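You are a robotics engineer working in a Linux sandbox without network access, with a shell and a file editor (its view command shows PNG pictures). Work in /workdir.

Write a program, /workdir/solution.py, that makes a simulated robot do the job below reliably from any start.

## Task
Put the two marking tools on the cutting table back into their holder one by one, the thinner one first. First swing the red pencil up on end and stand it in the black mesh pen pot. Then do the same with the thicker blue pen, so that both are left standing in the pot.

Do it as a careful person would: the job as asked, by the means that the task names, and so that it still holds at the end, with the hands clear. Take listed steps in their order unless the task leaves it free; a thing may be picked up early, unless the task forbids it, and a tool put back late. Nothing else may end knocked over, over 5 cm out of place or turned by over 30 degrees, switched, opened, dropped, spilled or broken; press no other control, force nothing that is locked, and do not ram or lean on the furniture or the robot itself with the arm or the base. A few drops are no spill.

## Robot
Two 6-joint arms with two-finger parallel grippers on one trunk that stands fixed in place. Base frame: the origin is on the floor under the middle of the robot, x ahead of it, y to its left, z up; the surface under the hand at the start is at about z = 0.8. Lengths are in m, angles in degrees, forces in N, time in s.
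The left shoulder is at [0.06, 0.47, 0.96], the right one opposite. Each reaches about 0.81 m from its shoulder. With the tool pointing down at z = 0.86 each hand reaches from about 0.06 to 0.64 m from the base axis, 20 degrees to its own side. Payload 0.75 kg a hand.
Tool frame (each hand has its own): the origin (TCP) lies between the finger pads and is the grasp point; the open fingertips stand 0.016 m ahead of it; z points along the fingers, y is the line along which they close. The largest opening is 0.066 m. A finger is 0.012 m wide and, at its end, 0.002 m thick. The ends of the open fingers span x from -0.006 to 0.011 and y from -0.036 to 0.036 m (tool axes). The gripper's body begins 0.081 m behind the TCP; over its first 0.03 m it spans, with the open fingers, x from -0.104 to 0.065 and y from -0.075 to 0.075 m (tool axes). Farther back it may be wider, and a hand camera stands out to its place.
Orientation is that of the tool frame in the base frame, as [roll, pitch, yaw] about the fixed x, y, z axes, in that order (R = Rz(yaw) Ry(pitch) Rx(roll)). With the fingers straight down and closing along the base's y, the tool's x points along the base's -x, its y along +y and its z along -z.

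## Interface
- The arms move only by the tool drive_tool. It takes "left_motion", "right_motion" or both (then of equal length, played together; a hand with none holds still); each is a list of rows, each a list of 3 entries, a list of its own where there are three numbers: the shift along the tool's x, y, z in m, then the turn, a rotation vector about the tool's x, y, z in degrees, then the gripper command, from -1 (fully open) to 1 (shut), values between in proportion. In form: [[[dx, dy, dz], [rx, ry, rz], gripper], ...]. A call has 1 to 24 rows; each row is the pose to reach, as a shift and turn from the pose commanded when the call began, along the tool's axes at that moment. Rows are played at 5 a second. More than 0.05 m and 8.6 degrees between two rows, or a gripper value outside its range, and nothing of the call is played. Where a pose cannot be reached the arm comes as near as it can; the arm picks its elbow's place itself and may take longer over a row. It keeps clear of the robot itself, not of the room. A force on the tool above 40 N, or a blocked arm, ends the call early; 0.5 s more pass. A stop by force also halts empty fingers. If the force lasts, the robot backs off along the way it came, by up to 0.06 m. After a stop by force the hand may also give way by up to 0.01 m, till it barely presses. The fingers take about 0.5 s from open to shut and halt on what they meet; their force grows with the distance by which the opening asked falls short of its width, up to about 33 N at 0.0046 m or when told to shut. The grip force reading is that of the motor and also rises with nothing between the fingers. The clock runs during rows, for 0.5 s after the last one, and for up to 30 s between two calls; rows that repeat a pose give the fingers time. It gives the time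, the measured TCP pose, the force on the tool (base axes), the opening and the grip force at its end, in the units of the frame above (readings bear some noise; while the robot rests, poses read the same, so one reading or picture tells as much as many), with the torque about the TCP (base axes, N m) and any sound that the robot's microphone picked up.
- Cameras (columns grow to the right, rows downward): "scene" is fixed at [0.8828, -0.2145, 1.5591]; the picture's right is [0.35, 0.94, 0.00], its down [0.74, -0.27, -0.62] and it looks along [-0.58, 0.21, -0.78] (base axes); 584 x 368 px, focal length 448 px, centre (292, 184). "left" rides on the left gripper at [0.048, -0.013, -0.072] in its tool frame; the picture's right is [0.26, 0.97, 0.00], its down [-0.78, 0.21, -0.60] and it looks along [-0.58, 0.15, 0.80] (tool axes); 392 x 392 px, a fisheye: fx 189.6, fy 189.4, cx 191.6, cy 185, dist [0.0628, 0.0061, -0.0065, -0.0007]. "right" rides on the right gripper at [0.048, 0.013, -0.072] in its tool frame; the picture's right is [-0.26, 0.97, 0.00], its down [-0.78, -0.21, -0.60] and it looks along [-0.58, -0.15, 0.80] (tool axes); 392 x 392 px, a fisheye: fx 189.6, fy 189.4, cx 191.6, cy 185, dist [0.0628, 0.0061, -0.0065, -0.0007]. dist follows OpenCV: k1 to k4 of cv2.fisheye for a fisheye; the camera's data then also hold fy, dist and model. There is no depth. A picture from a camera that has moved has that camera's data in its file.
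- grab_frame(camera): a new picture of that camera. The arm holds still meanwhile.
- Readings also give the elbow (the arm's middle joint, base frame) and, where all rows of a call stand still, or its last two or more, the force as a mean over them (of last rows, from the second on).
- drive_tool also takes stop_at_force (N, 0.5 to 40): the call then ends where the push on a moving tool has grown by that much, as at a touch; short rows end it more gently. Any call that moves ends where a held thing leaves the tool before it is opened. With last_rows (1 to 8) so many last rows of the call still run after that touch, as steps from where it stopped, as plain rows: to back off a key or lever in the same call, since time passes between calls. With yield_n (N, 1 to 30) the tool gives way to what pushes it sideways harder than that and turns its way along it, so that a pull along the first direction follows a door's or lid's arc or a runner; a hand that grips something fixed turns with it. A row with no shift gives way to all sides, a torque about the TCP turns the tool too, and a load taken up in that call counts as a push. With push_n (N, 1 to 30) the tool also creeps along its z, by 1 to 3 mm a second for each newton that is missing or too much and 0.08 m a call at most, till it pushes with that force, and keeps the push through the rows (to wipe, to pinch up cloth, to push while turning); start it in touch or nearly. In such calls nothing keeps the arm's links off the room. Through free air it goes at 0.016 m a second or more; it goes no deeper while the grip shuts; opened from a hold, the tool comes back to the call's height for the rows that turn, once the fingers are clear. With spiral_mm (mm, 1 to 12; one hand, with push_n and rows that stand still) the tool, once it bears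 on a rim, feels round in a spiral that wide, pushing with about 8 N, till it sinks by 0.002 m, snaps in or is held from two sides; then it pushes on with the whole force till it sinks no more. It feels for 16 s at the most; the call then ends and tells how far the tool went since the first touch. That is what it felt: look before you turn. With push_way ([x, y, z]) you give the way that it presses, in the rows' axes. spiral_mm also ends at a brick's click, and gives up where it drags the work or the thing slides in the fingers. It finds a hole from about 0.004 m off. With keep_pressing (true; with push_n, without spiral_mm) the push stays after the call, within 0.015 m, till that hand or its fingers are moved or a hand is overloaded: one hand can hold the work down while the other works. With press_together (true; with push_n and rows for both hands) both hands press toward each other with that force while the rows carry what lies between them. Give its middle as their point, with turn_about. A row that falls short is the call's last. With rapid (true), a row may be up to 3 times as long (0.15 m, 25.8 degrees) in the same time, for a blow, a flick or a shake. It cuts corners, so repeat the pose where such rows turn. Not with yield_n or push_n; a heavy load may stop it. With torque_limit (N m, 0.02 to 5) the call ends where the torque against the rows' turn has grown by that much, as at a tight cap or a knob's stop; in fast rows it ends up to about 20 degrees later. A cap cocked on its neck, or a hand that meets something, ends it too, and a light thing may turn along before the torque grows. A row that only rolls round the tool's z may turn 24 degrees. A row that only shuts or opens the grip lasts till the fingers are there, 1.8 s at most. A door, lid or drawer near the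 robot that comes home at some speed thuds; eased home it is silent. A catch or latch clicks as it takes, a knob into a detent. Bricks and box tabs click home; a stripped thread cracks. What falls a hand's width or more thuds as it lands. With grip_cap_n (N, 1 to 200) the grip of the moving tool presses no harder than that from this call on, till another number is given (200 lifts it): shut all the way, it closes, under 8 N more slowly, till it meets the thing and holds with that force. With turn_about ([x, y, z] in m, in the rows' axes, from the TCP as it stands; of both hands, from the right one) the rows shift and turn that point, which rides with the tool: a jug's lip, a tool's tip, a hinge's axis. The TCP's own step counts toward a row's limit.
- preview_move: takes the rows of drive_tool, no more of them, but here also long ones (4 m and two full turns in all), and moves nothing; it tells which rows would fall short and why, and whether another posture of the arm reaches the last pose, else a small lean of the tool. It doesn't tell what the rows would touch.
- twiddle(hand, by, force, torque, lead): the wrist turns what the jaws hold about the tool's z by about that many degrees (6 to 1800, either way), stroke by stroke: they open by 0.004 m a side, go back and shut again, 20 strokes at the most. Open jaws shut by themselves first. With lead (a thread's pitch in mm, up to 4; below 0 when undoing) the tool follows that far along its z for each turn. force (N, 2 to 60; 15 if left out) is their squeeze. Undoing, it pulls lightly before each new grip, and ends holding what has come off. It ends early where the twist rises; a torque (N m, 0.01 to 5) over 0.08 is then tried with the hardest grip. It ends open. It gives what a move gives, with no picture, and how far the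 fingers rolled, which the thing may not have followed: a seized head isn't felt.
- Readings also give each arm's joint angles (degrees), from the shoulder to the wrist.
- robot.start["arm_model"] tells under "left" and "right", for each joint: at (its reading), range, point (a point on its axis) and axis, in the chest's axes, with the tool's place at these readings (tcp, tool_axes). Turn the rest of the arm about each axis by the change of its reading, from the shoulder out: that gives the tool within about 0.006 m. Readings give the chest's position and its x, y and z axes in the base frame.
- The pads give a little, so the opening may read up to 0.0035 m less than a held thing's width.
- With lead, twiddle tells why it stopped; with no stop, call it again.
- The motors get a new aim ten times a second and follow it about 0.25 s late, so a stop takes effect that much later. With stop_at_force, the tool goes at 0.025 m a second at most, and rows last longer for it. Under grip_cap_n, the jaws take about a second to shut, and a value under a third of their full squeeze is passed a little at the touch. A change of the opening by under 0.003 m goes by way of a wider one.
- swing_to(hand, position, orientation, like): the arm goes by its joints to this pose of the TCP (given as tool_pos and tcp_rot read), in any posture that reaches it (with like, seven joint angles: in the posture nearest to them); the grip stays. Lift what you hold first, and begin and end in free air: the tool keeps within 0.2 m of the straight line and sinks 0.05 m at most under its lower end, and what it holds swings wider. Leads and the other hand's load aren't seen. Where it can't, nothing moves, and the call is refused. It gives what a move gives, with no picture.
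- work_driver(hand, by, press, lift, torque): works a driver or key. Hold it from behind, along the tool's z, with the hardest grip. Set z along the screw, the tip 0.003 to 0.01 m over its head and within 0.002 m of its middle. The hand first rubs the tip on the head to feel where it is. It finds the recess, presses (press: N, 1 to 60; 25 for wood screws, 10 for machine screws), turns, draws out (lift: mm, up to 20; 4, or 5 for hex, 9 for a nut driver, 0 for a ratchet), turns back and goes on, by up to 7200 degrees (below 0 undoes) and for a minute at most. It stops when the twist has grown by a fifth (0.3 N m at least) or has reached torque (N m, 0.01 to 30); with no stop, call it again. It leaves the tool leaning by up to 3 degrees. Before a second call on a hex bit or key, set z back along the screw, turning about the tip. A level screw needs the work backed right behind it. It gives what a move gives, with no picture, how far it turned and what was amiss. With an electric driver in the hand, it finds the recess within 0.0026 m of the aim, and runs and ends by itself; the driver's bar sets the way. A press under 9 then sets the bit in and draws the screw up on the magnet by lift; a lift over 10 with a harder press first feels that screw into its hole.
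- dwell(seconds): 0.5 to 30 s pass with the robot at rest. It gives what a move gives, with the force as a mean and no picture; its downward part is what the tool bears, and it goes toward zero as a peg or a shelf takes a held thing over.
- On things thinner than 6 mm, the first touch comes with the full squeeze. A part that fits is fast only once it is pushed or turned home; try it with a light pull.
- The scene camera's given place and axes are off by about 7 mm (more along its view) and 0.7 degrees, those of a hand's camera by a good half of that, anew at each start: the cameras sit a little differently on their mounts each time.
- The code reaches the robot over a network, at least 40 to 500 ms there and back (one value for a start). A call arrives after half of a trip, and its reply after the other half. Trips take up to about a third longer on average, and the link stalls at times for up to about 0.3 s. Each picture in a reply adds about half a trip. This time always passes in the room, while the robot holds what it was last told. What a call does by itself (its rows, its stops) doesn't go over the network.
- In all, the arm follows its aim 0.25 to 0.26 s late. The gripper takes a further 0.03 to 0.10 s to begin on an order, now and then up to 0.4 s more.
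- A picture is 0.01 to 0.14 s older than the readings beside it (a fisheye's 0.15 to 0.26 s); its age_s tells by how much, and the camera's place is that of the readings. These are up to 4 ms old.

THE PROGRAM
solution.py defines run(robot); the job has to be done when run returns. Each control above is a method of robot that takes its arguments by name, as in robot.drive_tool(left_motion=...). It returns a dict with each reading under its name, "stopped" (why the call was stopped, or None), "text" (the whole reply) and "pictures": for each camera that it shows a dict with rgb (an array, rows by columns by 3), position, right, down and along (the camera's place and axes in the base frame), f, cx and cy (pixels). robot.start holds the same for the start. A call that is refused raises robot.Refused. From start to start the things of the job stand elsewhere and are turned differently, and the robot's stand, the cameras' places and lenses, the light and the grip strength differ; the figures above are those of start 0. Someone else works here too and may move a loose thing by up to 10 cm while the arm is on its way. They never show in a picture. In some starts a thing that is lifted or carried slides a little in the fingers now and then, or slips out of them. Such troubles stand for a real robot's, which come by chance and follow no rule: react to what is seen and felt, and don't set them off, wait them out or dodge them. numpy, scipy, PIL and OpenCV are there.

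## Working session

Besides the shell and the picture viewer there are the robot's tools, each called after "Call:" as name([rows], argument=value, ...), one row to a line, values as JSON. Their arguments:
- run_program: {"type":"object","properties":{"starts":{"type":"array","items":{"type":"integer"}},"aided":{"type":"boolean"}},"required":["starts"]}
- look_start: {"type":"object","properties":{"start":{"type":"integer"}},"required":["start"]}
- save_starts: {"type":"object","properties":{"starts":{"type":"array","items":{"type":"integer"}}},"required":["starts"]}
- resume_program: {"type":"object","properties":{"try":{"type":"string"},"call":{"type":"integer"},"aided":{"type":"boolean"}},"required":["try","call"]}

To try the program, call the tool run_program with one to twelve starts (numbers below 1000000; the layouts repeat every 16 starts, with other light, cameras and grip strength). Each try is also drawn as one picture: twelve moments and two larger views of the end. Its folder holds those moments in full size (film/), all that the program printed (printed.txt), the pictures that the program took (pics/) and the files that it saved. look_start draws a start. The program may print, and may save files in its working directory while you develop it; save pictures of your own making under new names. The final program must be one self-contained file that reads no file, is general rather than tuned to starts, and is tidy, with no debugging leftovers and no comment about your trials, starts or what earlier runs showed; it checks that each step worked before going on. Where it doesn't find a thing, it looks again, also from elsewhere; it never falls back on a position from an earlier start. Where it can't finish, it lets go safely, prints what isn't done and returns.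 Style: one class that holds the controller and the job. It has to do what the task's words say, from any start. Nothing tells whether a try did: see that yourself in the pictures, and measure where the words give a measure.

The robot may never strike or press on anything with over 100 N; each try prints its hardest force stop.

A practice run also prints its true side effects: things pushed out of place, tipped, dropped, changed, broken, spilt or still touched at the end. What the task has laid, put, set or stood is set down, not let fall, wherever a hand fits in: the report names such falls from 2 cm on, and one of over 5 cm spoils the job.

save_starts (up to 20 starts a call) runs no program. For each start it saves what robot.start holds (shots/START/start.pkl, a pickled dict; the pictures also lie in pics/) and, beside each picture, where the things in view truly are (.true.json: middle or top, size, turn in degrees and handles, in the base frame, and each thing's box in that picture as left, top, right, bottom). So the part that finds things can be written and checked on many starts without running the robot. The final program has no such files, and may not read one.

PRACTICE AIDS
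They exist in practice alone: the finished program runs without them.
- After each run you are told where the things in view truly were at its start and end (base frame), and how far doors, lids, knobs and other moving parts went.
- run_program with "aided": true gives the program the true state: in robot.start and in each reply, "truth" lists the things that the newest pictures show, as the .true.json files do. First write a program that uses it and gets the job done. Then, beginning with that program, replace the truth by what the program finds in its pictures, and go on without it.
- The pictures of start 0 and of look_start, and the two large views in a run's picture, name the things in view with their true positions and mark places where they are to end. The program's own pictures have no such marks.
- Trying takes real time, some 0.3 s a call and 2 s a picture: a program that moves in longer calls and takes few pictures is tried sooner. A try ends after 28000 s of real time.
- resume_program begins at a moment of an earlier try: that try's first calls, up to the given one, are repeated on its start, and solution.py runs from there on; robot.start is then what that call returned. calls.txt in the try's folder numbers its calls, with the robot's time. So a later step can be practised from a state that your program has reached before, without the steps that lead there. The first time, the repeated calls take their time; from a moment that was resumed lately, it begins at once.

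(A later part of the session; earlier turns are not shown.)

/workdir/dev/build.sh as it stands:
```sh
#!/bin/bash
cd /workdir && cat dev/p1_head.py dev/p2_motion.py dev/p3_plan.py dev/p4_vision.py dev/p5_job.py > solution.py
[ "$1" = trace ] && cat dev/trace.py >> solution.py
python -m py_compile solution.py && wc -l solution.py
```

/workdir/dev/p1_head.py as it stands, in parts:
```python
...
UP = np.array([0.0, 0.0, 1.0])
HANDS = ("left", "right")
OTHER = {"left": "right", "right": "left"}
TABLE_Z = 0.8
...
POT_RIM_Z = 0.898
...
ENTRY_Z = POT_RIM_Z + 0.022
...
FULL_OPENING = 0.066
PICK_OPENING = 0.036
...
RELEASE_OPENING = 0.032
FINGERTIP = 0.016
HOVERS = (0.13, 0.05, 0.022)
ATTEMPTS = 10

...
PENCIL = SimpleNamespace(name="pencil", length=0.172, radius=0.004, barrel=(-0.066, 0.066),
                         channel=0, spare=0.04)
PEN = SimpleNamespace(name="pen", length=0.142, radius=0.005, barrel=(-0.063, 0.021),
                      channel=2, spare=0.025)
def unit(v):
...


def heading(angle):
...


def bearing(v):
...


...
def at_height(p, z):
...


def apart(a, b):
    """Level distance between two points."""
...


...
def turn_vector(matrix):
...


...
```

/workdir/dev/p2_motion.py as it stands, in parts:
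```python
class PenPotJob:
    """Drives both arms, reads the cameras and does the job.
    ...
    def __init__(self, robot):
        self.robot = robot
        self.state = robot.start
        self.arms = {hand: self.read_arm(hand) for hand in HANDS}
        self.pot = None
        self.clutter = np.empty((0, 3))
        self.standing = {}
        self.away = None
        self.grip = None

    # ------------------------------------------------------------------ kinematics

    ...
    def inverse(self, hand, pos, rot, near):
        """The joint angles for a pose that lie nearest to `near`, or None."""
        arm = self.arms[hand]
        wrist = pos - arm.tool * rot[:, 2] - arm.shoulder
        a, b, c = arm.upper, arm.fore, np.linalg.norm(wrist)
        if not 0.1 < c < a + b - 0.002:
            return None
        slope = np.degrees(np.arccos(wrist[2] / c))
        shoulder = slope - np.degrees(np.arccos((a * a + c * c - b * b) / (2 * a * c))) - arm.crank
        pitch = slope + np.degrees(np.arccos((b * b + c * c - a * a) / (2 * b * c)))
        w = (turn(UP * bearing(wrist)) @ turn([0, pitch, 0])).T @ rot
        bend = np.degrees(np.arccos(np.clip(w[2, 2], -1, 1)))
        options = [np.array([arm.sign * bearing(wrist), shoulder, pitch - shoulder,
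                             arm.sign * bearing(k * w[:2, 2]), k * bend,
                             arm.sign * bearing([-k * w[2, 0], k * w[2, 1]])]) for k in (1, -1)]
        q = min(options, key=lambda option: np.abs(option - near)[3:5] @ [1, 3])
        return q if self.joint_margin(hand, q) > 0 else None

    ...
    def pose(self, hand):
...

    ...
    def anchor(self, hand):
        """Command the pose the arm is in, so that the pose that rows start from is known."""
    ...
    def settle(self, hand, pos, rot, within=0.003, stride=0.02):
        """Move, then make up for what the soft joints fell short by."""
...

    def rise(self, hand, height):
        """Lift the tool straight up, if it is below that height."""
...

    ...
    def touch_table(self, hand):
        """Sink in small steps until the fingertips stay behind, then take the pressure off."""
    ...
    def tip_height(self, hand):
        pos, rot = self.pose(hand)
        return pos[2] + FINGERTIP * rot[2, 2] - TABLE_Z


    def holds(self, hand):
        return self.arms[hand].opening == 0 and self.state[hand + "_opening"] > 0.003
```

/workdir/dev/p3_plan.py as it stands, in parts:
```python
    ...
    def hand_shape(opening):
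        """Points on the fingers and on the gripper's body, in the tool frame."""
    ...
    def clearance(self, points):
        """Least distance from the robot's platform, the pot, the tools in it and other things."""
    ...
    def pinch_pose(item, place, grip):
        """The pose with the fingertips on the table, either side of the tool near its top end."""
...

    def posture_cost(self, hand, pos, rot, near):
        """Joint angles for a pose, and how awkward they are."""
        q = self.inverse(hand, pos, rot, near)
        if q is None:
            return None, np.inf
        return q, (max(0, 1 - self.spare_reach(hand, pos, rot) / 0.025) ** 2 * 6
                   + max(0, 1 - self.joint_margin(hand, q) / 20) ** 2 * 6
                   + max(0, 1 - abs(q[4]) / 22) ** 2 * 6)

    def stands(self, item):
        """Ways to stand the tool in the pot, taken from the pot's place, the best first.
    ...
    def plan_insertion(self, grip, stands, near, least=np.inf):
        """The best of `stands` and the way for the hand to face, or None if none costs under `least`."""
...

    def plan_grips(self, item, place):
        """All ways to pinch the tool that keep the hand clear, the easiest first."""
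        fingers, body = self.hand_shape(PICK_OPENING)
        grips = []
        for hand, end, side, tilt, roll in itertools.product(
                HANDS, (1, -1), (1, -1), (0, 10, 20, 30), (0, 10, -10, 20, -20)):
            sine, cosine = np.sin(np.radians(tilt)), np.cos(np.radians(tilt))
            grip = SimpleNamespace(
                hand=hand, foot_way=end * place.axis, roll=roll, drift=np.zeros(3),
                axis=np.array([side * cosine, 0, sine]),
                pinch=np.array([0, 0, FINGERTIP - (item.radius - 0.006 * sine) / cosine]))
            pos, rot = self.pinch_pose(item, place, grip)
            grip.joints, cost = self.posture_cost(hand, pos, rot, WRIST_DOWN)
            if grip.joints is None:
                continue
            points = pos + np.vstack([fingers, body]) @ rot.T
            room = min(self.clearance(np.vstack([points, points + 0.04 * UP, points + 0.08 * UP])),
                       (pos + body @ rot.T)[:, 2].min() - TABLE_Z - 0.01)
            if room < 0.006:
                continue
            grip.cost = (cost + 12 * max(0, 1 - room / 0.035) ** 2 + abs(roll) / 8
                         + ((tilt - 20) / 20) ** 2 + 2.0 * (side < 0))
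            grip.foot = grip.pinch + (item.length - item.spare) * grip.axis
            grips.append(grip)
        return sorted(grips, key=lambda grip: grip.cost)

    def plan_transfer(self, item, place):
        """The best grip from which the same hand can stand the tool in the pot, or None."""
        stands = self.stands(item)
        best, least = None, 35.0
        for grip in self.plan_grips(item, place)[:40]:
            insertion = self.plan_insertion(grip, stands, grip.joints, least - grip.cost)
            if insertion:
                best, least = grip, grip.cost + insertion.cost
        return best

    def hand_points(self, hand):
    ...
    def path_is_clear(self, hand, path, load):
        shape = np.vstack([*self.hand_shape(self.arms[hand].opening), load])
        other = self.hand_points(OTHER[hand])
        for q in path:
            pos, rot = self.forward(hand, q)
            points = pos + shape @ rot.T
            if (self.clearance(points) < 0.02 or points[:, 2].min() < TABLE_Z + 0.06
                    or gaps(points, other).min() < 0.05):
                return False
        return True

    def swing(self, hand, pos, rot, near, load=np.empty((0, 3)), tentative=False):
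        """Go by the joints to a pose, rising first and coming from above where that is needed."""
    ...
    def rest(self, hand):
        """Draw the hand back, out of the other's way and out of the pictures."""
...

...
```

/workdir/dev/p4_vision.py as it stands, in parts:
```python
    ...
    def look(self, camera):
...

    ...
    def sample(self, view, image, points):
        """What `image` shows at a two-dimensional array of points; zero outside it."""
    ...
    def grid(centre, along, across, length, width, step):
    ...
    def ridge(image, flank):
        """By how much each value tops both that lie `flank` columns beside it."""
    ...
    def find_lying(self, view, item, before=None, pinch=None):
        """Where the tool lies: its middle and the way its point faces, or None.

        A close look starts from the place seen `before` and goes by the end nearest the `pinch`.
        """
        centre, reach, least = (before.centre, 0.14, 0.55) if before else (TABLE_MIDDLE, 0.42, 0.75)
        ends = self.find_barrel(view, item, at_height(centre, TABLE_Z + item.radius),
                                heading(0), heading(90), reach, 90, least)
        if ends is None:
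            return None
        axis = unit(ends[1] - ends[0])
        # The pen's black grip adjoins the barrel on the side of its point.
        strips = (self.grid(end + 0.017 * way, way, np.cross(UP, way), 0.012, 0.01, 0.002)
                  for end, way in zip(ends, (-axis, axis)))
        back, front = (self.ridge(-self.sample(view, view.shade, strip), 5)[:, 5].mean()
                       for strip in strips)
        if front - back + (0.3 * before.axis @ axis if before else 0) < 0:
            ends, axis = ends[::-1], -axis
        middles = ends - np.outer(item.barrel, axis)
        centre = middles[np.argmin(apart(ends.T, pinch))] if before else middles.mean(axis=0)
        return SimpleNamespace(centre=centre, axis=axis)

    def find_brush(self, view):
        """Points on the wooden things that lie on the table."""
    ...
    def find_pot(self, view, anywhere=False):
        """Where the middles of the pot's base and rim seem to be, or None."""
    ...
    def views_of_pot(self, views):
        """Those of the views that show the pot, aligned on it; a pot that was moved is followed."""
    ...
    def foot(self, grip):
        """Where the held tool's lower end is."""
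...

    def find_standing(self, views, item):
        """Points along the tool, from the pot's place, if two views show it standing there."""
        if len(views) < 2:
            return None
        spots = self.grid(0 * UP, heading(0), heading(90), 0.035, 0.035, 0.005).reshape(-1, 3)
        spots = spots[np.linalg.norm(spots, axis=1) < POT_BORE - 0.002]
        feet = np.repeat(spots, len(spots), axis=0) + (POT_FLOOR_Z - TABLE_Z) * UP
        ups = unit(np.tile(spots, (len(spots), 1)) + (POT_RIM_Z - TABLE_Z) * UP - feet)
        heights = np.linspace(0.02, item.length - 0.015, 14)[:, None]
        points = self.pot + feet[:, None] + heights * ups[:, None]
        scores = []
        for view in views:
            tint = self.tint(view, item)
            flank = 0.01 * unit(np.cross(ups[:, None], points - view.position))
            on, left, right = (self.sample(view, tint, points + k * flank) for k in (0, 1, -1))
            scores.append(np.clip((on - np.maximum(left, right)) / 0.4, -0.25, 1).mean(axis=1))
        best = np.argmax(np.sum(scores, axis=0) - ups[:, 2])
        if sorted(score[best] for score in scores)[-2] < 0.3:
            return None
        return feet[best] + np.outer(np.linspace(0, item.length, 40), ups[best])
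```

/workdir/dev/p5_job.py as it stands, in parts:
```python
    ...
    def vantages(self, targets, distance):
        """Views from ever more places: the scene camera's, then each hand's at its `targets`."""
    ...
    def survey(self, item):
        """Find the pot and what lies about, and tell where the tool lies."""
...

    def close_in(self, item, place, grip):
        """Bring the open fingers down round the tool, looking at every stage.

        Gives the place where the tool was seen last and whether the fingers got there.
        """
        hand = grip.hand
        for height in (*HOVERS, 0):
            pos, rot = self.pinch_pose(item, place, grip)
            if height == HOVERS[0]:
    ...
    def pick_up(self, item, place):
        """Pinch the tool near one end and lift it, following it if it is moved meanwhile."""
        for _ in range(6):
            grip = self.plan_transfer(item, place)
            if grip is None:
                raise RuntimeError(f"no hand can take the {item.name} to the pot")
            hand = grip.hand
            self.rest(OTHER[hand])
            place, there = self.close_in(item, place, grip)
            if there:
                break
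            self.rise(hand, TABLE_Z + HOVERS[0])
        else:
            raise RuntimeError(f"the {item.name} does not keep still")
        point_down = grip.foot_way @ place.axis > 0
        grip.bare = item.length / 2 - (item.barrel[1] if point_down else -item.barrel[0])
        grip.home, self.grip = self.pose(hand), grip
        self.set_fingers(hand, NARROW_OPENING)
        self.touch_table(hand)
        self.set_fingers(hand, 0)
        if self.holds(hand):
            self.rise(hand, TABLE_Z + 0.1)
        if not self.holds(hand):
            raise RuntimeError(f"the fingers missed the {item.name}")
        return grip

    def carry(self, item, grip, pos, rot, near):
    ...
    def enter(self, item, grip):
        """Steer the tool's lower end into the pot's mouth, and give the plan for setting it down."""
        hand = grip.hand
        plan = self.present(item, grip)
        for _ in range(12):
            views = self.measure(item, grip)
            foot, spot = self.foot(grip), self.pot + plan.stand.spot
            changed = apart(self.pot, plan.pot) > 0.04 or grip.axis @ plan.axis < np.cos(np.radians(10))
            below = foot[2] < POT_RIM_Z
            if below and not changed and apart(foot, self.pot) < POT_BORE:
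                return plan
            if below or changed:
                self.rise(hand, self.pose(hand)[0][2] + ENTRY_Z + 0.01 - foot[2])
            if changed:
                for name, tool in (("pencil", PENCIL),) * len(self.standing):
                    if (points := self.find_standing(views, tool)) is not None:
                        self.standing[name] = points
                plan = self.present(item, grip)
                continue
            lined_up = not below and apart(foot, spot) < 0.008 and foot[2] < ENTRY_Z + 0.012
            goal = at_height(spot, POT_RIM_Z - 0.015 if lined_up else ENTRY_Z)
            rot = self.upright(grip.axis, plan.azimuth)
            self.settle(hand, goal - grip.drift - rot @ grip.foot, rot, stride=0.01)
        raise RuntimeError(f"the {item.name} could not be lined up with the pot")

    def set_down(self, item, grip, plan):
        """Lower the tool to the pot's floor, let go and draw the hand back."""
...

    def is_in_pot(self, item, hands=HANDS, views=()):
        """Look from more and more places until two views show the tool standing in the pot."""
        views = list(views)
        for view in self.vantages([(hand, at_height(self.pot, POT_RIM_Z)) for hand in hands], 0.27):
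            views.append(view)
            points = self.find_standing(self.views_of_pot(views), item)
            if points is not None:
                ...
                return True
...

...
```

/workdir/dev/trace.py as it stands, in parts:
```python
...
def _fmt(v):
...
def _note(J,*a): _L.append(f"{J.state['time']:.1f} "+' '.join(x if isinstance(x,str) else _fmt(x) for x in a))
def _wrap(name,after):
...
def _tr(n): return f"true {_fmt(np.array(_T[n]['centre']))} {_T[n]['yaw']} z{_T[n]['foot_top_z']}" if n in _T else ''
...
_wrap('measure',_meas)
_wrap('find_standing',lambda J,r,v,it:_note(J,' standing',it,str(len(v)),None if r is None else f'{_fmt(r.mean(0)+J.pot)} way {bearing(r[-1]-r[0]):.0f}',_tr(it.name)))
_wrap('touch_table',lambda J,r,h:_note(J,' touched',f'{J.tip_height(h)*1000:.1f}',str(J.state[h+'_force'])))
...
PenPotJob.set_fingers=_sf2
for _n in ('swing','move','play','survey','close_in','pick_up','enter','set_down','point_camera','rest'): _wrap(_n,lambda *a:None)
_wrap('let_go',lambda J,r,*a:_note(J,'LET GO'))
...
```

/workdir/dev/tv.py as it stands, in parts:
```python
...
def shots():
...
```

View /tmp/m.png

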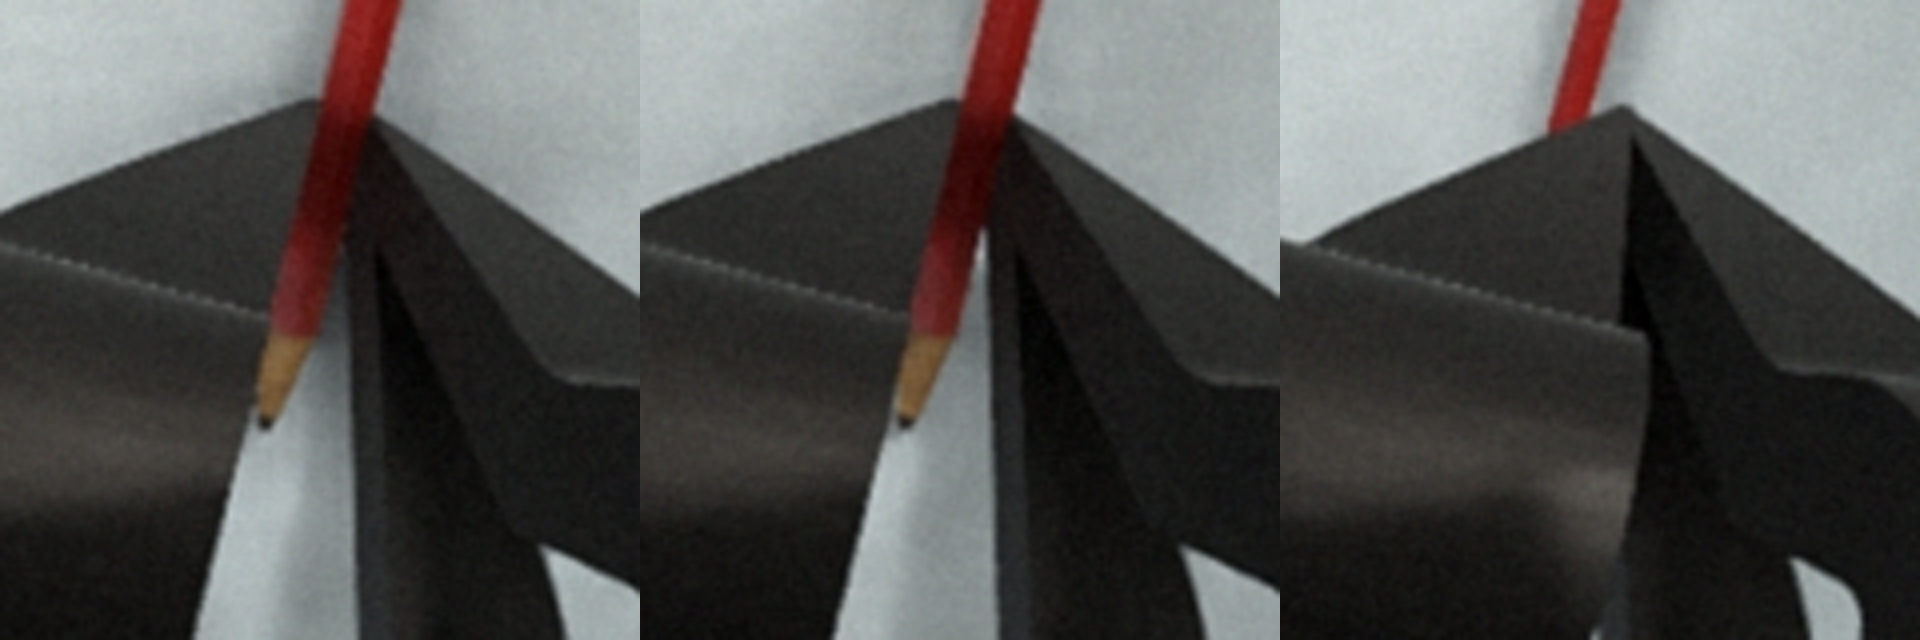

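```bash
cd /workdir && cp dev/sol_008.py solution.py && cat dev/tv.py && python - <<'EOF'
import pickle,cv2,numpy as np
L=pickle.load(open('runs/008_start23/log.pkl','rb'))
a=np.hstack([L[i]['pic']['rgb'] for i in (1,2,3,4,5)])
L=pickle.load(open('runs/008_start22/log.pkl','rb'))
print(open('runs/008_start22/notes.txt').read()[2500:6500])
cv2.imwrite('/tmp/m.png',a[...,::-1])
EOF
```

```text
import sys,pickle,glob,json,time,numpy as np,cv2
from types import SimpleNamespace
np.set_printoptions(precision=3,suppress=True,linewidth=170)
src=''.join(open('/workdir/dev/'+f).read() for f in ('p1_head.py','p2_motion.py','p3_plan.py','p4_vision.py'))
exec(compile(src,'sol','exec'))
def job(state=None):
    J=PenPotJob.__new__(PenPotJob); J.standing={}; J.pot=None; return J
def shots():
    for d in sorted(glob.glob('/workdir/shots/*'),key=lambda p:int(p.split('/')[-1])):
        st=pickle.load(open(d+'/start.pkl','rb')); T={}
        for c in ('scene','left','right'):
            for t in json.load(open(f'{d}/pics/000_{c}.true.json'))['things']: T[t['name']]=t
        yield d.split('/')[-1],st,T
def logs(pat='005_*'):
    for d in sorted(glob.glob('/workdir/runs/'+pat+'/log.pkl')):
        T={}
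        for e in pickle.load(open(d,'rb')):
            for t in e['truth']: T[t['name']]=t
            own=e['extra']['hand'] if e.get('extra') else None
            e['role']='scene' if e['cam']=='scene' else 'own' if e['cam']==own else 'obs'
            e['T']=dict(T); e['seen']=[t['name'] for t in e['truth']]; e['run']=d.split('/')[-2]
            yield e
ITEMS={'pencil':PENCIL,'pen':PEN}
k#15 right
76.7 look#16 scene
76.7  pot [[510, 0, 806], [514, -2, 896]]
76.7  pot [[518, -2, 806], [516, -4, 896]]
76.7  standing pencil 2 [536, -12, 876] way -14 true [534, -4, 876] -7.0 z[0.803, 0.95]
76.7 look#17 scene
76.7  pot [[518, -2, 806], [516, -4, 896]]
76.7  lying pen place[503, -159, 805] 108 true [507, -159, 805] 112.0 z[0.8, 0.81]
76.7 PLAN grip right way 108 roll 0 axis 20/0 len 117 drift [0, 0, 0] cost 0.0 [22, 44, 72, 22, 64, 85]
81.4 look#18 right
81.4  lying pen place[507, -149, 805] 110 true [507, -159, 805] 112.0 z[0.8, 0.81]
81.4  pot None
83.4 look#19 right
83.4  lying pen place[509, -156, 805] 109 true [507, -159, 805] 112.0 z[0.8, 0.81]
84.8 look#20 right
84.8  lying pen place[509, -158, 805] 109 true [507, -159, 805] 112.0 z[0.8, 0.81]
95.8  touched 4.2 [-0.5, -0.4, 7.0]
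95.8 look#21 right
95.8  lying pen place[523, -199, 805] -71 true [507, -159, 805] 112.0 z[0.8, 0.81]
98.3 PLAN grip right way 109 roll 0 axis 20/0 len 117 drift [0, 0, 0] cost 0.0 [18, 45, 70, 22, 67, 80]
99.7 look#22 right
99.7  lying pen place[507, -145, 805] 110 true [507, -159, 805] 112.0 z[0.8, 0.81]
99.7  pot None
99.7 PLAN grip right way 110 roll 0 axis 20/0 len 117 drift [0, 0, 0] cost 0.0 [24, 46, 68, 22, 67, 85]
101.5 look#23 right
101.5  lying pen place[506, -149, 805] 110 true [507, -159, 805] 112.0 z[0.8, 0.81]
101.5  pot None
103.5 look#24 right
103.5  lying pen place[508, -156, 805] 109 true [507, -159, 805] 112.0 z[0.8, 0.81]
104.8 look#25 right
104.8  lying pen place[509, -157, 805] 109 true [507, -159, 805] 112.0 z[0.8, 0.81]
115.8  touched 4.5 [-1.5, -1.0, 8.1]
115.8 look#26 right
115.8  lying pen place[524, -200, 805] -71 true [507, -159, 805] 112.0 z[0.8, 0.81]
118.2 PLAN grip right way 109 roll 0 axis 20/0 len 117 drift [0, 0, 0] cost 0.0 [17, 45, 70, 22, 68, 80]
119.6 look#27 right
119.6  lying pen place[507, -145, 805] 110 true [507, -159, 805] 112.0 z[0.8, 0.81]
119.6  pot None
119.6 PLAN grip right way 110 roll 0 axis 20/0 len 117 drift [0, 0, 0] cost 0.0 [24, 46, 68, 22, 67, 85]
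121.4 look#28 right
121.4  lying pen place[506, -150, 805] 110 true [507, -159, 805] 112.0 z[0.8, 0.81]
121.4  pot None
123.4 look#29 right
123.4  lying pen place[509, -156, 805] 109 true [507, -159, 805] 112.0 z[0.8, 0.81]
124.7 look#30 right
124.7  lying pen place[509, -157, 805] 109 true [507, -159, 805] 112.0 z[0.8, 0.81]
135.8  touched 4.4 [0.5, 0.4, 7.8]
135.8 look#31 right
135.8  lying pen place[523, -199, 805] -71 true [507, -159, 805] 112.0 z[0.8, 0.81]
138.2 PLAN grip right way 109 roll 0 axis 20/0 len 117 drift [0, 0, 0] cost 0.0 [18, 45, 70, 22, 67, 80]
139.7 look#32 right
139.7  lying pen place[507, -145, 805] 110 true [507, -159, 805] 112.0 z[0.8, 0.81]
139.7  pot None
139.7 FAIL in pick_up the pen does not keep still
141.2 LET GO
141.2 look#33 scene
141.2  pot [[518, -2, 806], [516, -4, 896]]
141.2  standing pen 1 None true [507, -159, 805] 112.0 z[0.8, 0.81]
148.9 look#34 left
148.9  pot [[518, -2, 806], [516, -4, 896]]
148.9  pot [[498, -14, 806], [500, -10, 896]]
148.9  standing pen 2 None true [507, -159, 805] 112.0 z[0.8, 0.81]
157.0 look#35 right
157.0  pot [[518, -2, 806], [516, -4, 896]]
157.0  pot [[498, -14, 806], [500, -10, 896]]
157.0  pot [[510, -2, 806], [514, -4, 896]]
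157.0  standing pen 3 None true [507, -159, 805] 112.0 z[0.8, 0.81]
161.3 look#36 scene
161.3  pot [[518, -2, 806], [516, -4, 896]]
161.3  pot [[498, -14, 806], [500, -10, 896]]
161.3  pot [[510, -2, 806], [514, -4, 896]]
161.3  pot [[518, -2, 806], [516, -4, 896]]
161.3  standing pen 4 None true [507, -159, 805] 112.0 z[0.8, 0.81]
161.3 look#37 scene
161.3  pot [[518, -2, 806], [516, -4, 896]]
161.3  lying pen place[503, -159, 805] 108 true [507, -159, 805] 112.0 z[0.8, 0.81]
161.3 PLAN grip right way 108 roll 0 axis 20/0 len 117 drift [0, 0, 0] cost 0.0 [22, 44, 72, 22, 64, 85]
166.4 look#38 right
166.4  lying pen place[508, -149, 805] 110 true [507, -159, 805] 112.0 z[0.8, 0.81]
166.4  pot None
168.3 look#39 right
168.3  lying pen pla
```

View /tmp/m.png

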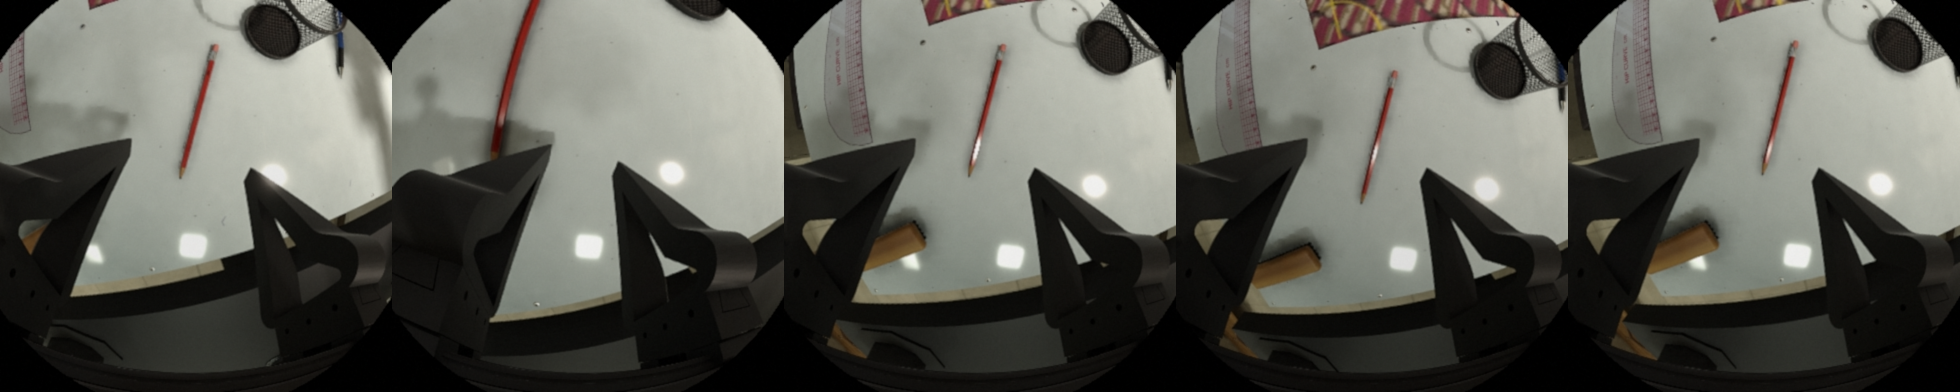

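```bash
cd /workdir && cat > dev/tv9.py <<'EOF'
import re,glob,numpy as np
for d in sorted(glob.glob('runs/00[78]_*/notes.txt')):
    out=[];cam=None;way=None
    for l in open(d):
        m=re.search(r'look#\d+ (\w+)',l)
        if m: cam=m.group(1)
        m=re.search(r'PLAN grip (\w+) way (-?\d+)',l)
        if m: way=np.radians(int(m.group(2))); out.append('|')
        m=re.search(r'lying (\w+) place\[(.*?)\] (-?\d+) true \[(.*?)\] (-?[\d.]+)',l)
        if m and cam!='scene':
            e=np.array(eval(m.group(2)))-np.array(eval(m.group(4)))
            out.append(f"{m.group(1)[:4]}{e[0]*np.cos(way)+e[1]*np.sin(way):+.0f}/{-e[0]*np.sin(way)+e[1]*np.cos(way):+.0f}")
    print(d.split('/')[1],' '.join(out))
EOF
python dev/tv9.py
```

```text
007_start0 | penc-3/-9 | penc-3/-9 penc-7/-9 penc-10/-9 penc-10/-10 | pen-5/+5 pen-5/+2 pen-4/+0 pen-3/-0
007_start1 | penc-15/-10 | penc-16/-10 penc-11/-8 penc-10/-7 penc-10/-7 | pen+4/+8 | pen+2/+9 pen-0/+6 pen-1/+5 pen-2/+5
007_start12 | penc-17/+10 | penc+6/+14 | penc+6/+14 penc+35/+21 | penc-8/-0 | penc+8/+15 | penc-8/-0 penc-8/-2 penc-7/-3 penc-8/-3 | pen+3/-6 pen+3/-3 pen+1/-2 pen+1/-2
007_start14 | penc-9/+8 penc-9/+5 penc-7/+4 penc-7/+4 pen+4/+10 | pen+4/-2 pen+4/-1 pen+4/+0 pen+4/+0 | pen+3/-2 pen+4/-1 pen+4/+0 pen+4/+0
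008_start18 | penc+0/+2 | penc+2/+2 penc-15/+12 | penc+2/+2 | penc+2/+2 penc-2/+2 penc-4/+3 penc-4/+3 | pen-1/+10 | pen-1/+10 pen-3/+7 pen-4/+6 pen-4/+6
008_start19 | penc+7/+7 penc+6/+6 penc+6/+6 penc+5/+6 | pen+6/+5 | pen+5/+5 pen+3/+1 pen+2/-1 pen+1/-2
008_start20 | penc-5/+13 penc-6/+8 penc-9/+7 penc-10/+6 | pen+1/+4 | pen+2/+4 pen+4/+4 pen+5/+5 pen+6/+4
008_start21 | penc-1/+16 | penc+0/+18 penc+4/+15 penc+5/+12 penc+5/+11 | pen+1/+2 pen+1/-2 pen+2/-3 pen+1/-4
008_start22 | penc-9/-0 penc-9/+4 penc-10/+5 penc-10/+7 | pen+10/-3 pen+2/-3 pen+0/-2 pen-43/-3 | pen+13/-5 | pen+10/-2 pen+2/-2 pen+1/-3 pen-44/-2 | pen+13/-5 | pen+9/-2 pen+2/-3 pen+1/-3 pen-43/-1 | pen+13/-5 | pen+9/-4 pen+3/-2 pen+1/-3 pen-44/-3 | pen+13/-5 | pen+9/-2 pen+2/-3 pen+1/-3 pen-43/-1 | pen+12/-4 | pen+9/-2 pen+2/-2 pen+1/-3 pen-2/-2
008_start23 | penc-13/-0 penc-11/-9 | penc+24/-1 | penc-16/+1 | penc+12/-1 | penc-14/+0 | penc+18/-1 | penc-15/+0 penc-14/+0 penc-13/+1 penc-13/+1 | pen-6/+5 pen-2/-1 pen-1/-3 pen-1/-4AttributeError: 'NoneType' object has no attribute 'cos'

The above exception was the direct cause of the following exception:

Traceback (most recent call last):
  File "/workdir/dev/tv9.py", line 12, in <module>
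    out.append(f"{m.group(1)[:4]}{e[0]*np.cos(way)+e[1]*np.sin(way):+.0f}/{-e[0]*np.sin(way)+e[1]*np.cos(way):+.0f}")
                                       ~~~~~~^^^^^
TypeError: loop of ufunc does not support argument 0 of type NoneType which has no callable cos method
```

```bash
cd /workdir && cat dev/tplan.py; python - <<'EOF'
import pickle,glob,numpy as np
for d in sorted(glob.glob('runs/00[578]_*/log.pkl')):
    L=pickle.load(open(d,'rb')); last={}; out=[]
    for i,e in enumerate(L):
        for t in e['truth'] or []:
            n=t['name']; c=np.array(t['centre'])
            if n in last and np.linalg.norm((c-last[n][0])[:2])>0.015 and abs(c[2]-last[n][0][2])<0.004 and (c[2]<0.82 or n=='pen pot'):
                out.append(f"{n} #{i} t={e['state']['time']:.0f} {(last[n][0][:2]*1000).round()}->{(c[:2]*1000).round()} yaw {last[n][1]}->{t['yaw']}")
            last[n]=(c,t['yaw'])
    print(d.split('/')[1],out)
EOF
```

```text
from tv import *
rng=np.random.default_rng(0); none=0; N=0; t0=time.time()
for n,st,T in shots():
    if int(n)>15: break
    J=PenPotJob(SimpleNamespace(start=st)); J.pot=at_height(T['pen pot']['centre'],TABLE_Z)
    b=T['clothes brush']; d=heading(b['yaw']); J.clutter=np.array([at_height(b['centre'],z)+d*a+np.cross(d,UP)*w for a in np.linspace(-.075,.075,11) for w in (-.02,.02) for z in (.81,.83)])
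    for it in (PENCIL,PEN):
        J.away=bearing(J.pot-J.arms['right'].shoulder) if it is PENCIL else None; o=f'{n} {it.name}'
        for k in range(7):
            while True:
                c=np.array(T[it.name]['centre'])+(k>0)*rng.uniform(.04,.1)*heading(rng.uniform(0,360)); ax=heading(T[it.name]['yaw']+(k>0)*rng.uniform(-40,40))
                P=c+np.outer(np.linspace(-.5,.5,15)*it.length,ax)
                if k==0 or (J.clearance(P)>0.012 and P[:,0].min()>.24): break
            g=J.plan_transfer(it,SimpleNamespace(centre=c,axis=ax)); N+=1
            if k==0: g0=g
            if g is None: none+=1; o+=f' | NONE {c[:2].round(2)} {bearing(ax):.0f} grips {len(J.plan_grips(it,SimpleNamespace(centre=c,axis=ax)))}'
            else: o+=f' | {g.hand[0]}{"+" if g.axis[0]>0 else "-"}{np.degrees(np.arcsin(g.axis[2])):.0f}/{g.roll} {g.cost:.1f}'
        print(o,flush=True)
        u=heading(J.plan_insertion(g0,J.stands(it),g0.joints).stand.way); J.standing[it.name]=0.006*UP-0.031*u+np.outer(np.linspace(0,.172,40),u*.545+UP*.839)
print(none,N,(time.time()-t0)/N)Traceback (most recent call last):
  File "<stdin>", line 6, in <module>
KeyError: 'centre'
```

```bash
cd /workdir && python - <<'EOF'
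import pickle,glob,numpy as np
for d in sorted(glob.glob('runs/00[578]_*/log.pkl')):
    L=pickle.load(open(d,'rb')); last={}; out=[]
    for i,e in enumerate(L):
        for t in e['truth'] or []:
            if 'centre' not in t: continue
            n=t['name']; c=np.array(t['centre'])
            if n in last and np.linalg.norm((c-last[n][0])[:2])>0.015 and abs(c[2]-last[n][0][2])<0.004 and (c[2]<0.82 or n=='pen pot'):
                out.append(f"{n} #{i} t={e['state']['time']:.0f} {(last[n][0][:2]*1000).round()}->{(c[:2]*1000).round()} yaw {last[n][1]}->{t['yaw']}")
            last[n]=(c,t['yaw'])
    print(d.split('/')[1],out)
EOF
```

```text
005_start0 []
005_start1 ['pencil #3 t=17 [335.  44.]->[316. -22.] yaw 36.0->33.0', 'pencil #4 t=18 [316. -22.]->[309. -41.] yaw 33.0->33.0']Traceback (most recent call last):
  File "<stdin>", line 10, in <module>
KeyError: 'yaw'
```

```bash
cd /workdir && python - <<'EOF'
import pickle,glob,numpy as np
for d in sorted(glob.glob('runs/00[578]_*/log.pkl')):
    L=pickle.load(open(d,'rb')); last={}; out=[]
    for i,e in enumerate(L):
        for t in e['truth'] or []:
            if 'centre' not in t: continue
            n=t['name']; c=np.array(t['centre'])
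            if n in last and np.linalg.norm((c-last[n][0])[:2])>0.015 and abs(c[2]-last[n][0][2])<0.004 and (c[2]<0.82 or n=='pen pot'):
                out.append(f"{n} #{i} t={e['state']['time']:.0f} {(last[n][0][:2]*1000).round()}->{(c[:2]*1000).round()} yaw {last[n][1]}->{t.get('yaw')}")
            last[n]=(c,t.get('yaw'))
    print(d.split('/')[1],out)
EOF
```

```text
005_start0 []
005_start1 ['pencil #3 t=17 [335.  44.]->[316. -22.] yaw 36.0->33.0', 'pencil #4 t=18 [316. -22.]->[309. -41.] yaw 33.0->33.0']
005_start10 []
005_start11 ['pencil #3 t=10 [368.  42.]->[409.  85.] yaw 54.0->54.0', 'pencil #4 t=12 [409.  85.]->[432. 109.] yaw 54.0->54.0', 'pen pot #15 t=53 [ 501. -109.]->[ 523. -112.] yaw 75.0->70.0']
005_start12 []
005_start13 []
005_start14 ['pen #27 t=84 [ 516. -181.]->[ 515. -196.] yaw -105.0->-103.0', 'pen #45 t=135 [ 524. -203.]->[ 544. -211.] yaw -104.0->-99.0']
005_start15 ['pencil #3 t=10 [497.  91.]->[500. 142.] yaw 70.0->70.0']
005_start2 []
005_start3 ['pencil #3 t=12 [584. 193.]->[582. 271.] yaw -98.0->-98.0', 'pencil #6 t=25 [582. 282.]->[597. 281.] yaw -98.0->-99.0', 'pen pot #15 t=54 [477. 123.]->[499. 120.] yaw 135.0->128.0']
005_start4 []
005_start7 ['pencil #3 t=16 [451.  94.]->[483. 182.] yaw 152.0->150.0']
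007_start0 []
007_start1 []
007_start12 ['pencil #4 t=24 [514.  89.]->[444. 146.] yaw 44.0->48.0']
007_start14 []
008_start18 ['pencil #3 t=13 [436.  53.]->[417.  -1.] yaw 97.0->98.0']
008_start19 []
008_start20 []
008_start21 []
008_start22 []
008_start23 ['pencil #2 t=16 [451.  94.]->[489. 155.] yaw 152.0->150.0']
008_start24 []
008_start25 ['pen #62 t=414 [ 527. -152.]->[ 449. -101.] yaw 176.0->-148.0', 'pen #63 t=421 [ 449. -101.]->[439. -84.] yaw -148.0->-151.0']
008_start26 []
008_start27 ['pencil #3 t=11 [368.  42.]->[402. -42.] yaw 54.0->52.0']
008_start29 []
008_start31 ['pen #18 t=87 [ 500. -157.]->[ 490. -231.] yaw 159.0->161.0']
```

```bash
cd /workdir/dev && nproc && cat > tplan2.py <<'EOF'
from tv import *
from multiprocessing import Pool
S=[s for s in shots() if int(s[0])<16]
def work(i):
    n,st,T=S[i]; rng=np.random.default_rng(i); out=[];N=0
    J=PenPotJob(SimpleNamespace(start=st)); J.pot=at_height(T['pen pot']['centre'],TABLE_Z)
    b=T['clothes brush']; d=heading(b['yaw']); J.clutter=np.array([at_height(b['centre'],z)+d*a+np.cross(d,UP)*w for a in np.linspace(-.075,.075,11) for w in (-.02,.02) for z in (.81,.83)])
    for it in (PENCIL,PEN):
        J.away=bearing(J.pot-J.arms['right'].shoulder) if it is PENCIL else None
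        for k in range(25):
            while True:
                c=np.array(T[it.name]['centre'])+(k>0)*rng.uniform(.05,.1)*heading(rng.uniform(0,360)); ax=heading(T[it.name]['yaw']+(k>0)*rng.uniform(-8,8))
                P=c+np.outer(np.linspace(-.5,.5,15)*it.length,ax)
                if k==0 or (J.clearance(P)>0.012 and P[:,0].min()>.24): break
            pl=SimpleNamespace(centre=c,axis=ax)
            try: g=J.plan_transfer(it,pl)
            except RuntimeError: g=None
            N+=1
            if k==0: g0=g
            if g is None or g.cost>9: out.append(f'{n} {it.name} {c[:2].round(2)} {bearing(ax):.0f} pot {J.pot[:2].round(2)} gap {J.clearance(P):.3f} grips {len(J.plan_grips(it,pl))} '+('NONE' if g is None else f'cost {g.cost:.1f} {g.hand}'))
        u=heading(J.plan_insertion(g0,J.stands(it),g0.joints).stand.way); J.standing[it.name]=0.006*UP-0.031*u+np.outer(np.linspace(0,.172,40),u*.545+UP*.839)
    return N,out
if __name__=='__main__':
    with Pool(4) as p: R=p.map(work,range(16))
    for N,o in R:
        for l in o: print(l)
    print(sum(r[0] for r in R))
EOF
time OMP_NUM_THREADS=1 timeout 560 python tplan2.py
```

```text
2
9 pen [ 0.6  -0.08] -177 pot [ 0.49 -0.01] gap 0.044 grips 4 cost 10.5 right
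9 pen [ 0.58 -0.08] 170 pot [ 0.49 -0.01] gap 0.019 grips 0 NONE
9 pen [ 0.58 -0.09] 174 pot [ 0.49 -0.01] gap 0.030 grips 2 cost 10.0 right
9 pen [ 0.58 -0.1 ] 175 pot [ 0.49 -0.01] gap 0.043 grips 4 cost 10.0 right
10 pen [ 0.64 -0.19] 161 pot [ 0.58 -0.1 ] gap 0.024 grips 0 NONE
10 pen [ 0.66 -0.21] 156 pot [ 0.58 -0.1 ] gap 0.044 grips 4 cost 10.5 right
10 pen [ 0.64 -0.18] 169 pot [ 0.58 -0.1 ] gap 0.030 grips 1 cost 11.5 right
13 pencil [0.39 0.39] 100 pot [ 0.56 -0.01] gap 0.019 grips 0 NONE
15 pen [ 0.58 -0.14] 164 pot [ 0.48 -0.05] gap 0.040 grips 6 cost 9.9 right
800
real	1m17.340s
user	2m31.315s
sys	0m0.127s
```

```bash
cd /workdir && python - <<'EOF'
import re
def sub(path, old, new):
    s=open(path).read(); assert s.count(old)==1,(path,old,s.count(old)); open(path,'w').write(s.replace(old,new))

# ---- head
sub('dev/p1_head.py','''        self.standing = {}
        self.away = None
        self.grip = None
''','''        self.standing = {}
        self.views = []
        self.away = None
        self.grip = None
''')
# ---- motion
sub('dev/p2_motion.py','''        return pos[2] + FINGERTIP * rot[2, 2] - TABLE_Z


    def holds(self, hand):
        return self.arms[hand].opening == 0 and self.state[hand + "_opening"] > 0.003
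''','''        return pos[2] + FINGERTIP * rot[2, 2] - TABLE_Z

    def holds(self, hand):
        return self.arms[hand].opening == 0 and self.state[hand + "_opening"] > 0.003

''')
# ---- planning
sub('dev/p3_plan.py','''    def posture_cost(self''','''    def pinch_room(self, pos, rot):
        """How much room the open hand has on its way down to that pose."""
        fingers, body = (pos + part @ rot.T for part in self.hand_shape(PICK_OPENING))
        points = np.vstack([part + lift * UP for part in (fingers, body) for lift in (0, 0.04, 0.08)])
        return min(self.clearance(points), body[:, 2].min() - TABLE_Z - 0.01)

    def posture_cost(self''')
sub('dev/p3_plan.py','''    def plan_grips(self, item, place):
        """All ways to pinch the tool that keep the hand clear, the easiest first."""
        fingers, body = self.hand_shape(PICK_OPENING)
''','''    def plan_grips(self, item, place, busy):
        """All ways to pinch the tool, the easiest first; the hand that is `busy` with it is favoured."""
''')
sub('dev/p3_plan.py','''            points = pos + np.vstack([fingers, body]) @ rot.T
            room = min(self.clearance(np.vstack([points, points + 0.04 * UP, points + 0.08 * UP])),
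                       (pos + body @ rot.T)[:, 2].min() - TABLE_Z - 0.01)
''','''            room = self.pinch_room(pos, rot)
''')
sub('dev/p3_plan.py','''((tilt - 20) / 20) ** 2 + 2.0 * (side < 0))''','''((tilt - 20) / 20) ** 2 + 2 * (side < 0) - 2 * (hand == busy))''')
sub('dev/p3_plan.py','''    def plan_transfer(self, item, place):
        """The best grip from which the same hand can stand the tool in the pot, or None."""
        stands = self.stands(item)
        best, least = None, 35.0
        for grip in self.plan_grips(item, place)[:40]:
            insertion = self.plan_insertion(grip, stands, grip.joints, least - grip.cost)
            if insertion:
                best, least = grip, grip.cost + insertion.cost
        return best
''','''    def plan_transfer(self, item, place, busy):
        """The best grip from which the same hand can stand the tool in the pot."""
        stands = self.stands(item)
        best, least = None, 35.0
        for grip in self.plan_grips(item, place, busy)[:40]:
            insertion = self.plan_insertion(grip, stands, grip.joints, least - grip.cost)
            if insertion:
                best, least = grip, grip.cost + insertion.cost
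        if best is None:
            raise RuntimeError(f"no hand can take the {item.name} to the pot")
        return best
''')
# ---- vision
sub('dev/p4_vision.py','''        A close look starts from the place seen `before` and goes by the end nearest the `pinch`.
        """''','''        A look from above starts from the place seen `before`. A close look, which shows only a
        part of the tool, keeps the way it faced and goes by the end nearest the `pinch`.
        """''')
sub('dev/p4_vision.py','''        axis = unit(ends[1] - ends[0])
        # The pen's black grip adjoins the barrel on the side of its point.
        strips = (self.grid(end + 0.017 * way, way, np.cross(UP, way), 0.012, 0.01, 0.002)
                  for end, way in zip(ends, (-axis, axis)))
        back, front = (self.ridge(-self.sample(view, view.shade, strip), 5)[:, 5].mean()
                       for strip in strips)
        if front - back + (0.3 * before.axis @ axis if before else 0) < 0:
            ends, axis = ends[::-1], -axis
        middles = ends - np.outer(item.barrel, axis)
        centre = middles[np.argmin(apart(ends.T, pinch))] if before else middles.mean(axis=0)
        return SimpleNamespace(centre=centre, axis=axis)
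''','''        axis = unit(ends[1] - ends[0])
        forward = 0.3 * before.axis @ axis if before else 0
        if pinch is None:
            # The pen's black grip adjoins the barrel on the side of its point.
            for end, sign in zip(ends, (-1, 1)):
                strip = self.grid(end + 0.017 * sign * axis, axis, np.cross(UP, axis), 0.012, 0.01, 0.002)
                forward += sign * self.ridge(-self.sample(view, view.shade, strip), 5)[:, 5].mean()
        if forward < 0:
            ends, axis = ends[::-1], -axis
        middles = ends - np.outer(item.barrel, axis)
        centre = middles.mean(axis=0) if pinch is None else middles[np.argmin(apart(ends.T, pinch))]
        return SimpleNamespace(centre=centre, axis=axis)
''')
sub('dev/p4_vision.py','''    def find_standing(self, views, item):
        """Points along the tool, from the pot's place, if two views show it standing there."""
        if len(views) < 2:
            return None
''','''    def find_standing(self, views, item):
        """Tell whether two views show the tool standing in the pot, and note how it leans."""
        if len(views) < 2:
            return False
''')
sub('dev/p4_vision.py','''            return None
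        return feet[best] + np.outer(np.linspace(0, item.length, 40), ups[best])
''','''            return False
        self.standing[item.name] = feet[best] + np.outer(np.linspace(0, item.length, 40), ups[best])
        return True
''')
# ---- job
s=open('dev/p5_job.py').read()
a=s.index('    def close_in('); b=s.index('        point_down = grip.foot_way')
s=s[:a]+'''    def hover(self, item, place, grip):
        """Hold the open hand high over the tool, and tell where its camera sees it."""
        hand = grip.hand
        self.rest(OTHER[hand])
        pos, rot = self.pinch_pose(item, place, grip)
        self.arms[hand].opening = FULL_OPENING
        self.swing(hand, pos + HOVER * UP, rot, grip.joints)
        view = self.look(hand)
        if (rings := self.find_pot(view)) is not None:
            self.pot = at_height(rings[0], TABLE_Z)
        place = self.find_lying(view, item, place)
        if place is None:
            raise RuntimeError(f"the {item.name} is not where it seemed to be")
        return place

    def lined_up(self, item, place, grip, across):
        """Whether the hand is over the place to pinch, within `across` of the tool's line."""
        pos, rot = self.pose(grip.hand)
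        wanted, wanted_rot = self.pinch_pose(item, place, grip)
        return (abs((wanted - pos) @ np.cross(UP, place.axis)) < across
                and abs((wanted - pos) @ place.axis) < item.spare - 0.008
                and np.linalg.norm(turn_vector(rot.T @ wanted_rot)) < 14
                and self.pinch_room(wanted, wanted_rot) > 0.002)

    def close_in(self, item, place, grip):
        """Bring the open fingers down round the tool, looking at every stage.

        Gives the place where the tool was seen last and whether the fingers got there.
        """
        hand = grip.hand
        self.arms[hand].opening = PICK_OPENING
        for height in (*STAGES, 0):
            if not self.lined_up(item, place, grip, 0.018):
                return place, False
            if height:
                pos, rot = self.pinch_pose(item, place, grip)
                self.settle(hand, pos + height * UP, rot)
            else:
                self.touch_table(hand)
            seen = self.find_lying(self.look(hand), item, place, self.pose(hand)[0])
            if seen is None:
                return place, False
            place = seen
        return place, self.lined_up(item, place, grip, 0.011)

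    def pick_up(self, item, place):
        """Pinch the tool near one end and lift it, following it if it is moved meanwhile."""
        hand = None
        for _ in range(6):
            grip = self.plan_transfer(item, place, hand)
            hand = grip.hand
            place, there = self.close_in(item, self.hover(item, place, grip), grip)
            if there:
                break
            self.rise(hand, TABLE_Z + HOVER)
        else:
            raise RuntimeError(f"the fingers could not be lined up with the {item.name}")
'''+s[b:]
open('dev/p5_job.py','w').write(s)
sub('dev/p1_head.py','HOVERS = (0.13, 0.05, 0.022)\n','HOVER = 0.13\nSTAGES = (0.05, 0.022)\n')
sub('dev/p5_job.py','''                for name, tool in (("pencil", PENCIL),) * len(self.standing):
                    if (points := self.find_standing(views, tool)) is not None:
                        self.standing[name] = points
''','''                if item is PEN:
                    self.find_standing(views, PENCIL)
''')
s=open('dev/p5_job.py').read()
a=s.index('    def is_in_pot(')
s=s[:a]+'''    def is_in_pot(self, item, hands=HANDS):
        """Add views from more and more places until two show the tool standing in the pot."""
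        for view in self.vantages([(hand, at_height(self.pot, POT_RIM_Z)) for hand in hands], 0.27):
            self.views.append(view)
            if self.find_standing(self.views_of_pot(self.views), item):
                return True
        return False

    def lay_back(self, item, grip):
        """Bring the held tool down onto the table where it was taken from."""
        pos, rot = grip.home
        self.carry(item, grip, pos + HOVER * UP, rot, grip.joints)
        self.settle(grip.hand, pos + STAGES[-1] * UP, rot)
        self.touch_table(grip.hand)

    def let_go(self, item):
        """After a mishap: lay down a tool that is still held, and lift the hands clear."""
        grip, self.grip = self.grip, None
        if grip:
            self.attempt(self.rest, OTHER[grip.hand])
            for _ in range(3):
                if self.holds(grip.hand) and self.tip_height(grip.hand) > 0.02:
                    self.attempt(self.lay_back, item, grip)
            self.attempt(self.set_fingers, grip.hand, RELEASE_OPENING)
        for hand in HANDS:
            self.attempt(self.rise, hand, POT_RIM_Z + 0.08)

    def attempt(self, step, *arguments):
        """Do a step; if it does not work, say so and give None."""
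        try:
            return step(*arguments)
        except (RuntimeError, self.robot.Refused) as trouble:
            print(trouble)
            return None

    def transfer(self, item):
        """Take the tool from the table to the pot, and tell whether it is then seen standing there."""
        grip = self.pick_up(item, self.survey(item))
        self.views_of_pot([self.look("scene")])
        self.set_down(item, grip, self.enter(item, grip))
        self.grip = None
        watcher = OTHER[grip.hand]
        self.views = [self.look(watcher)]
        self.rest(watcher)
        self.rest(grip.hand)
        return self.is_in_pot(item, (grip.hand, watcher))

    def put_away(self, item):
        for _ in range(ATTEMPTS):
            if self.attempt(self.transfer, item):
                return True
            self.let_go(item)
            self.views = []
            if self.pot is not None and self.attempt(self.is_in_pot, item):
                return True
        return False

    def run(self):
        for hand in HANDS:
            self.anchor(hand)
        if self.put_away(PENCIL):
            self.put_away(PEN)
        for item in (PENCIL, PEN):
            if item.name in self.standing and self.attempt(self.is_in_pot, item):
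                print(f"The {item.name} stands in the pot.")
            else:
                print(f"Not done: the {item.name} is not seen standing in the pot.")
        for hand in HANDS:
            self.attempt(self.rest, hand)


def run(robot):
    PenPotJob(robot).run()
'''
s=s.replace('''            lined_up = not below and apart(foot, spot) < 0.008 and foot[2] < ENTRY_Z + 0.012
            goal = at_height(spot, POT_RIM_Z - 0.015 if lined_up else ENTRY_Z)''','''            over_spot = not below and apart(foot, spot) < 0.008 and foot[2] < ENTRY_Z + 0.012
            goal = at_height(spot, POT_RIM_Z - 0.015 if over_spot else ENTRY_Z)''')
open('dev/p5_job.py','w').write(s)
sub('dev/trace.py','''_wrap('find_standing',lambda J,r,v,it:_note(J,' standing',it,str(len(v)),None if r is None else f'{_fmt(r.mean(0)+J.pot)} way {bearing(r[-1]-r[0]):.0f}',_tr(it.name)))''','''def _stand(J,ok,v,it):
    r=J.standing[it.name] if ok else None
    _note(J,' standing',it,str(len(v)),None if r is None else f'{_fmt(r.mean(0)+J.pot)} way {bearing(r[-1]-r[0]):.0f}',_tr(it.name))
_wrap('find_standing',_stand)''')
sub('dev/trace.py',"'survey','close_in',","'survey','hover','close_in',")
EOF
grep -n HOVERS dev/p*.py; dev/build.sh; python -m pyflakes solution.py 2>&1 | head; awk 'length>105{print FILENAME":"FNR": "length}' solution.py
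```

```text
dev/p1_head.py:35:HOVERS = (0.13, 0.05, 0.022)
dev/p5_job.py:48:        for height in (*HOVERS, 0):
dev/p5_job.py:50:            if height == HOVERS[0]:
dev/p5_job.py:61:            if height == HOVERS[0]:
dev/p5_job.py:86:            self.rise(hand, TABLE_Z + HOVERS[0])
dev/p5_job.py:192:                self.attempt(self.carry, item, grip, pos + HOVERS[0] * UP, rot, grip.joints)
dev/p5_job.py:193:                self.attempt(self.settle, hand, pos + HOVERS[2] * UP, rot)
1007 solution.py
python3.13: No module named pyflakes
solution.py:516: 109
solution.py:869: 109Traceback (most recent call last):
  File "<stdin>", line 6, in <module>
  File "<stdin>", line 3, in sub
AssertionError: ('dev/p1_head.py', '        self.standing = {}\n        self.away = None\n        self.grip = None\n', 0)
```

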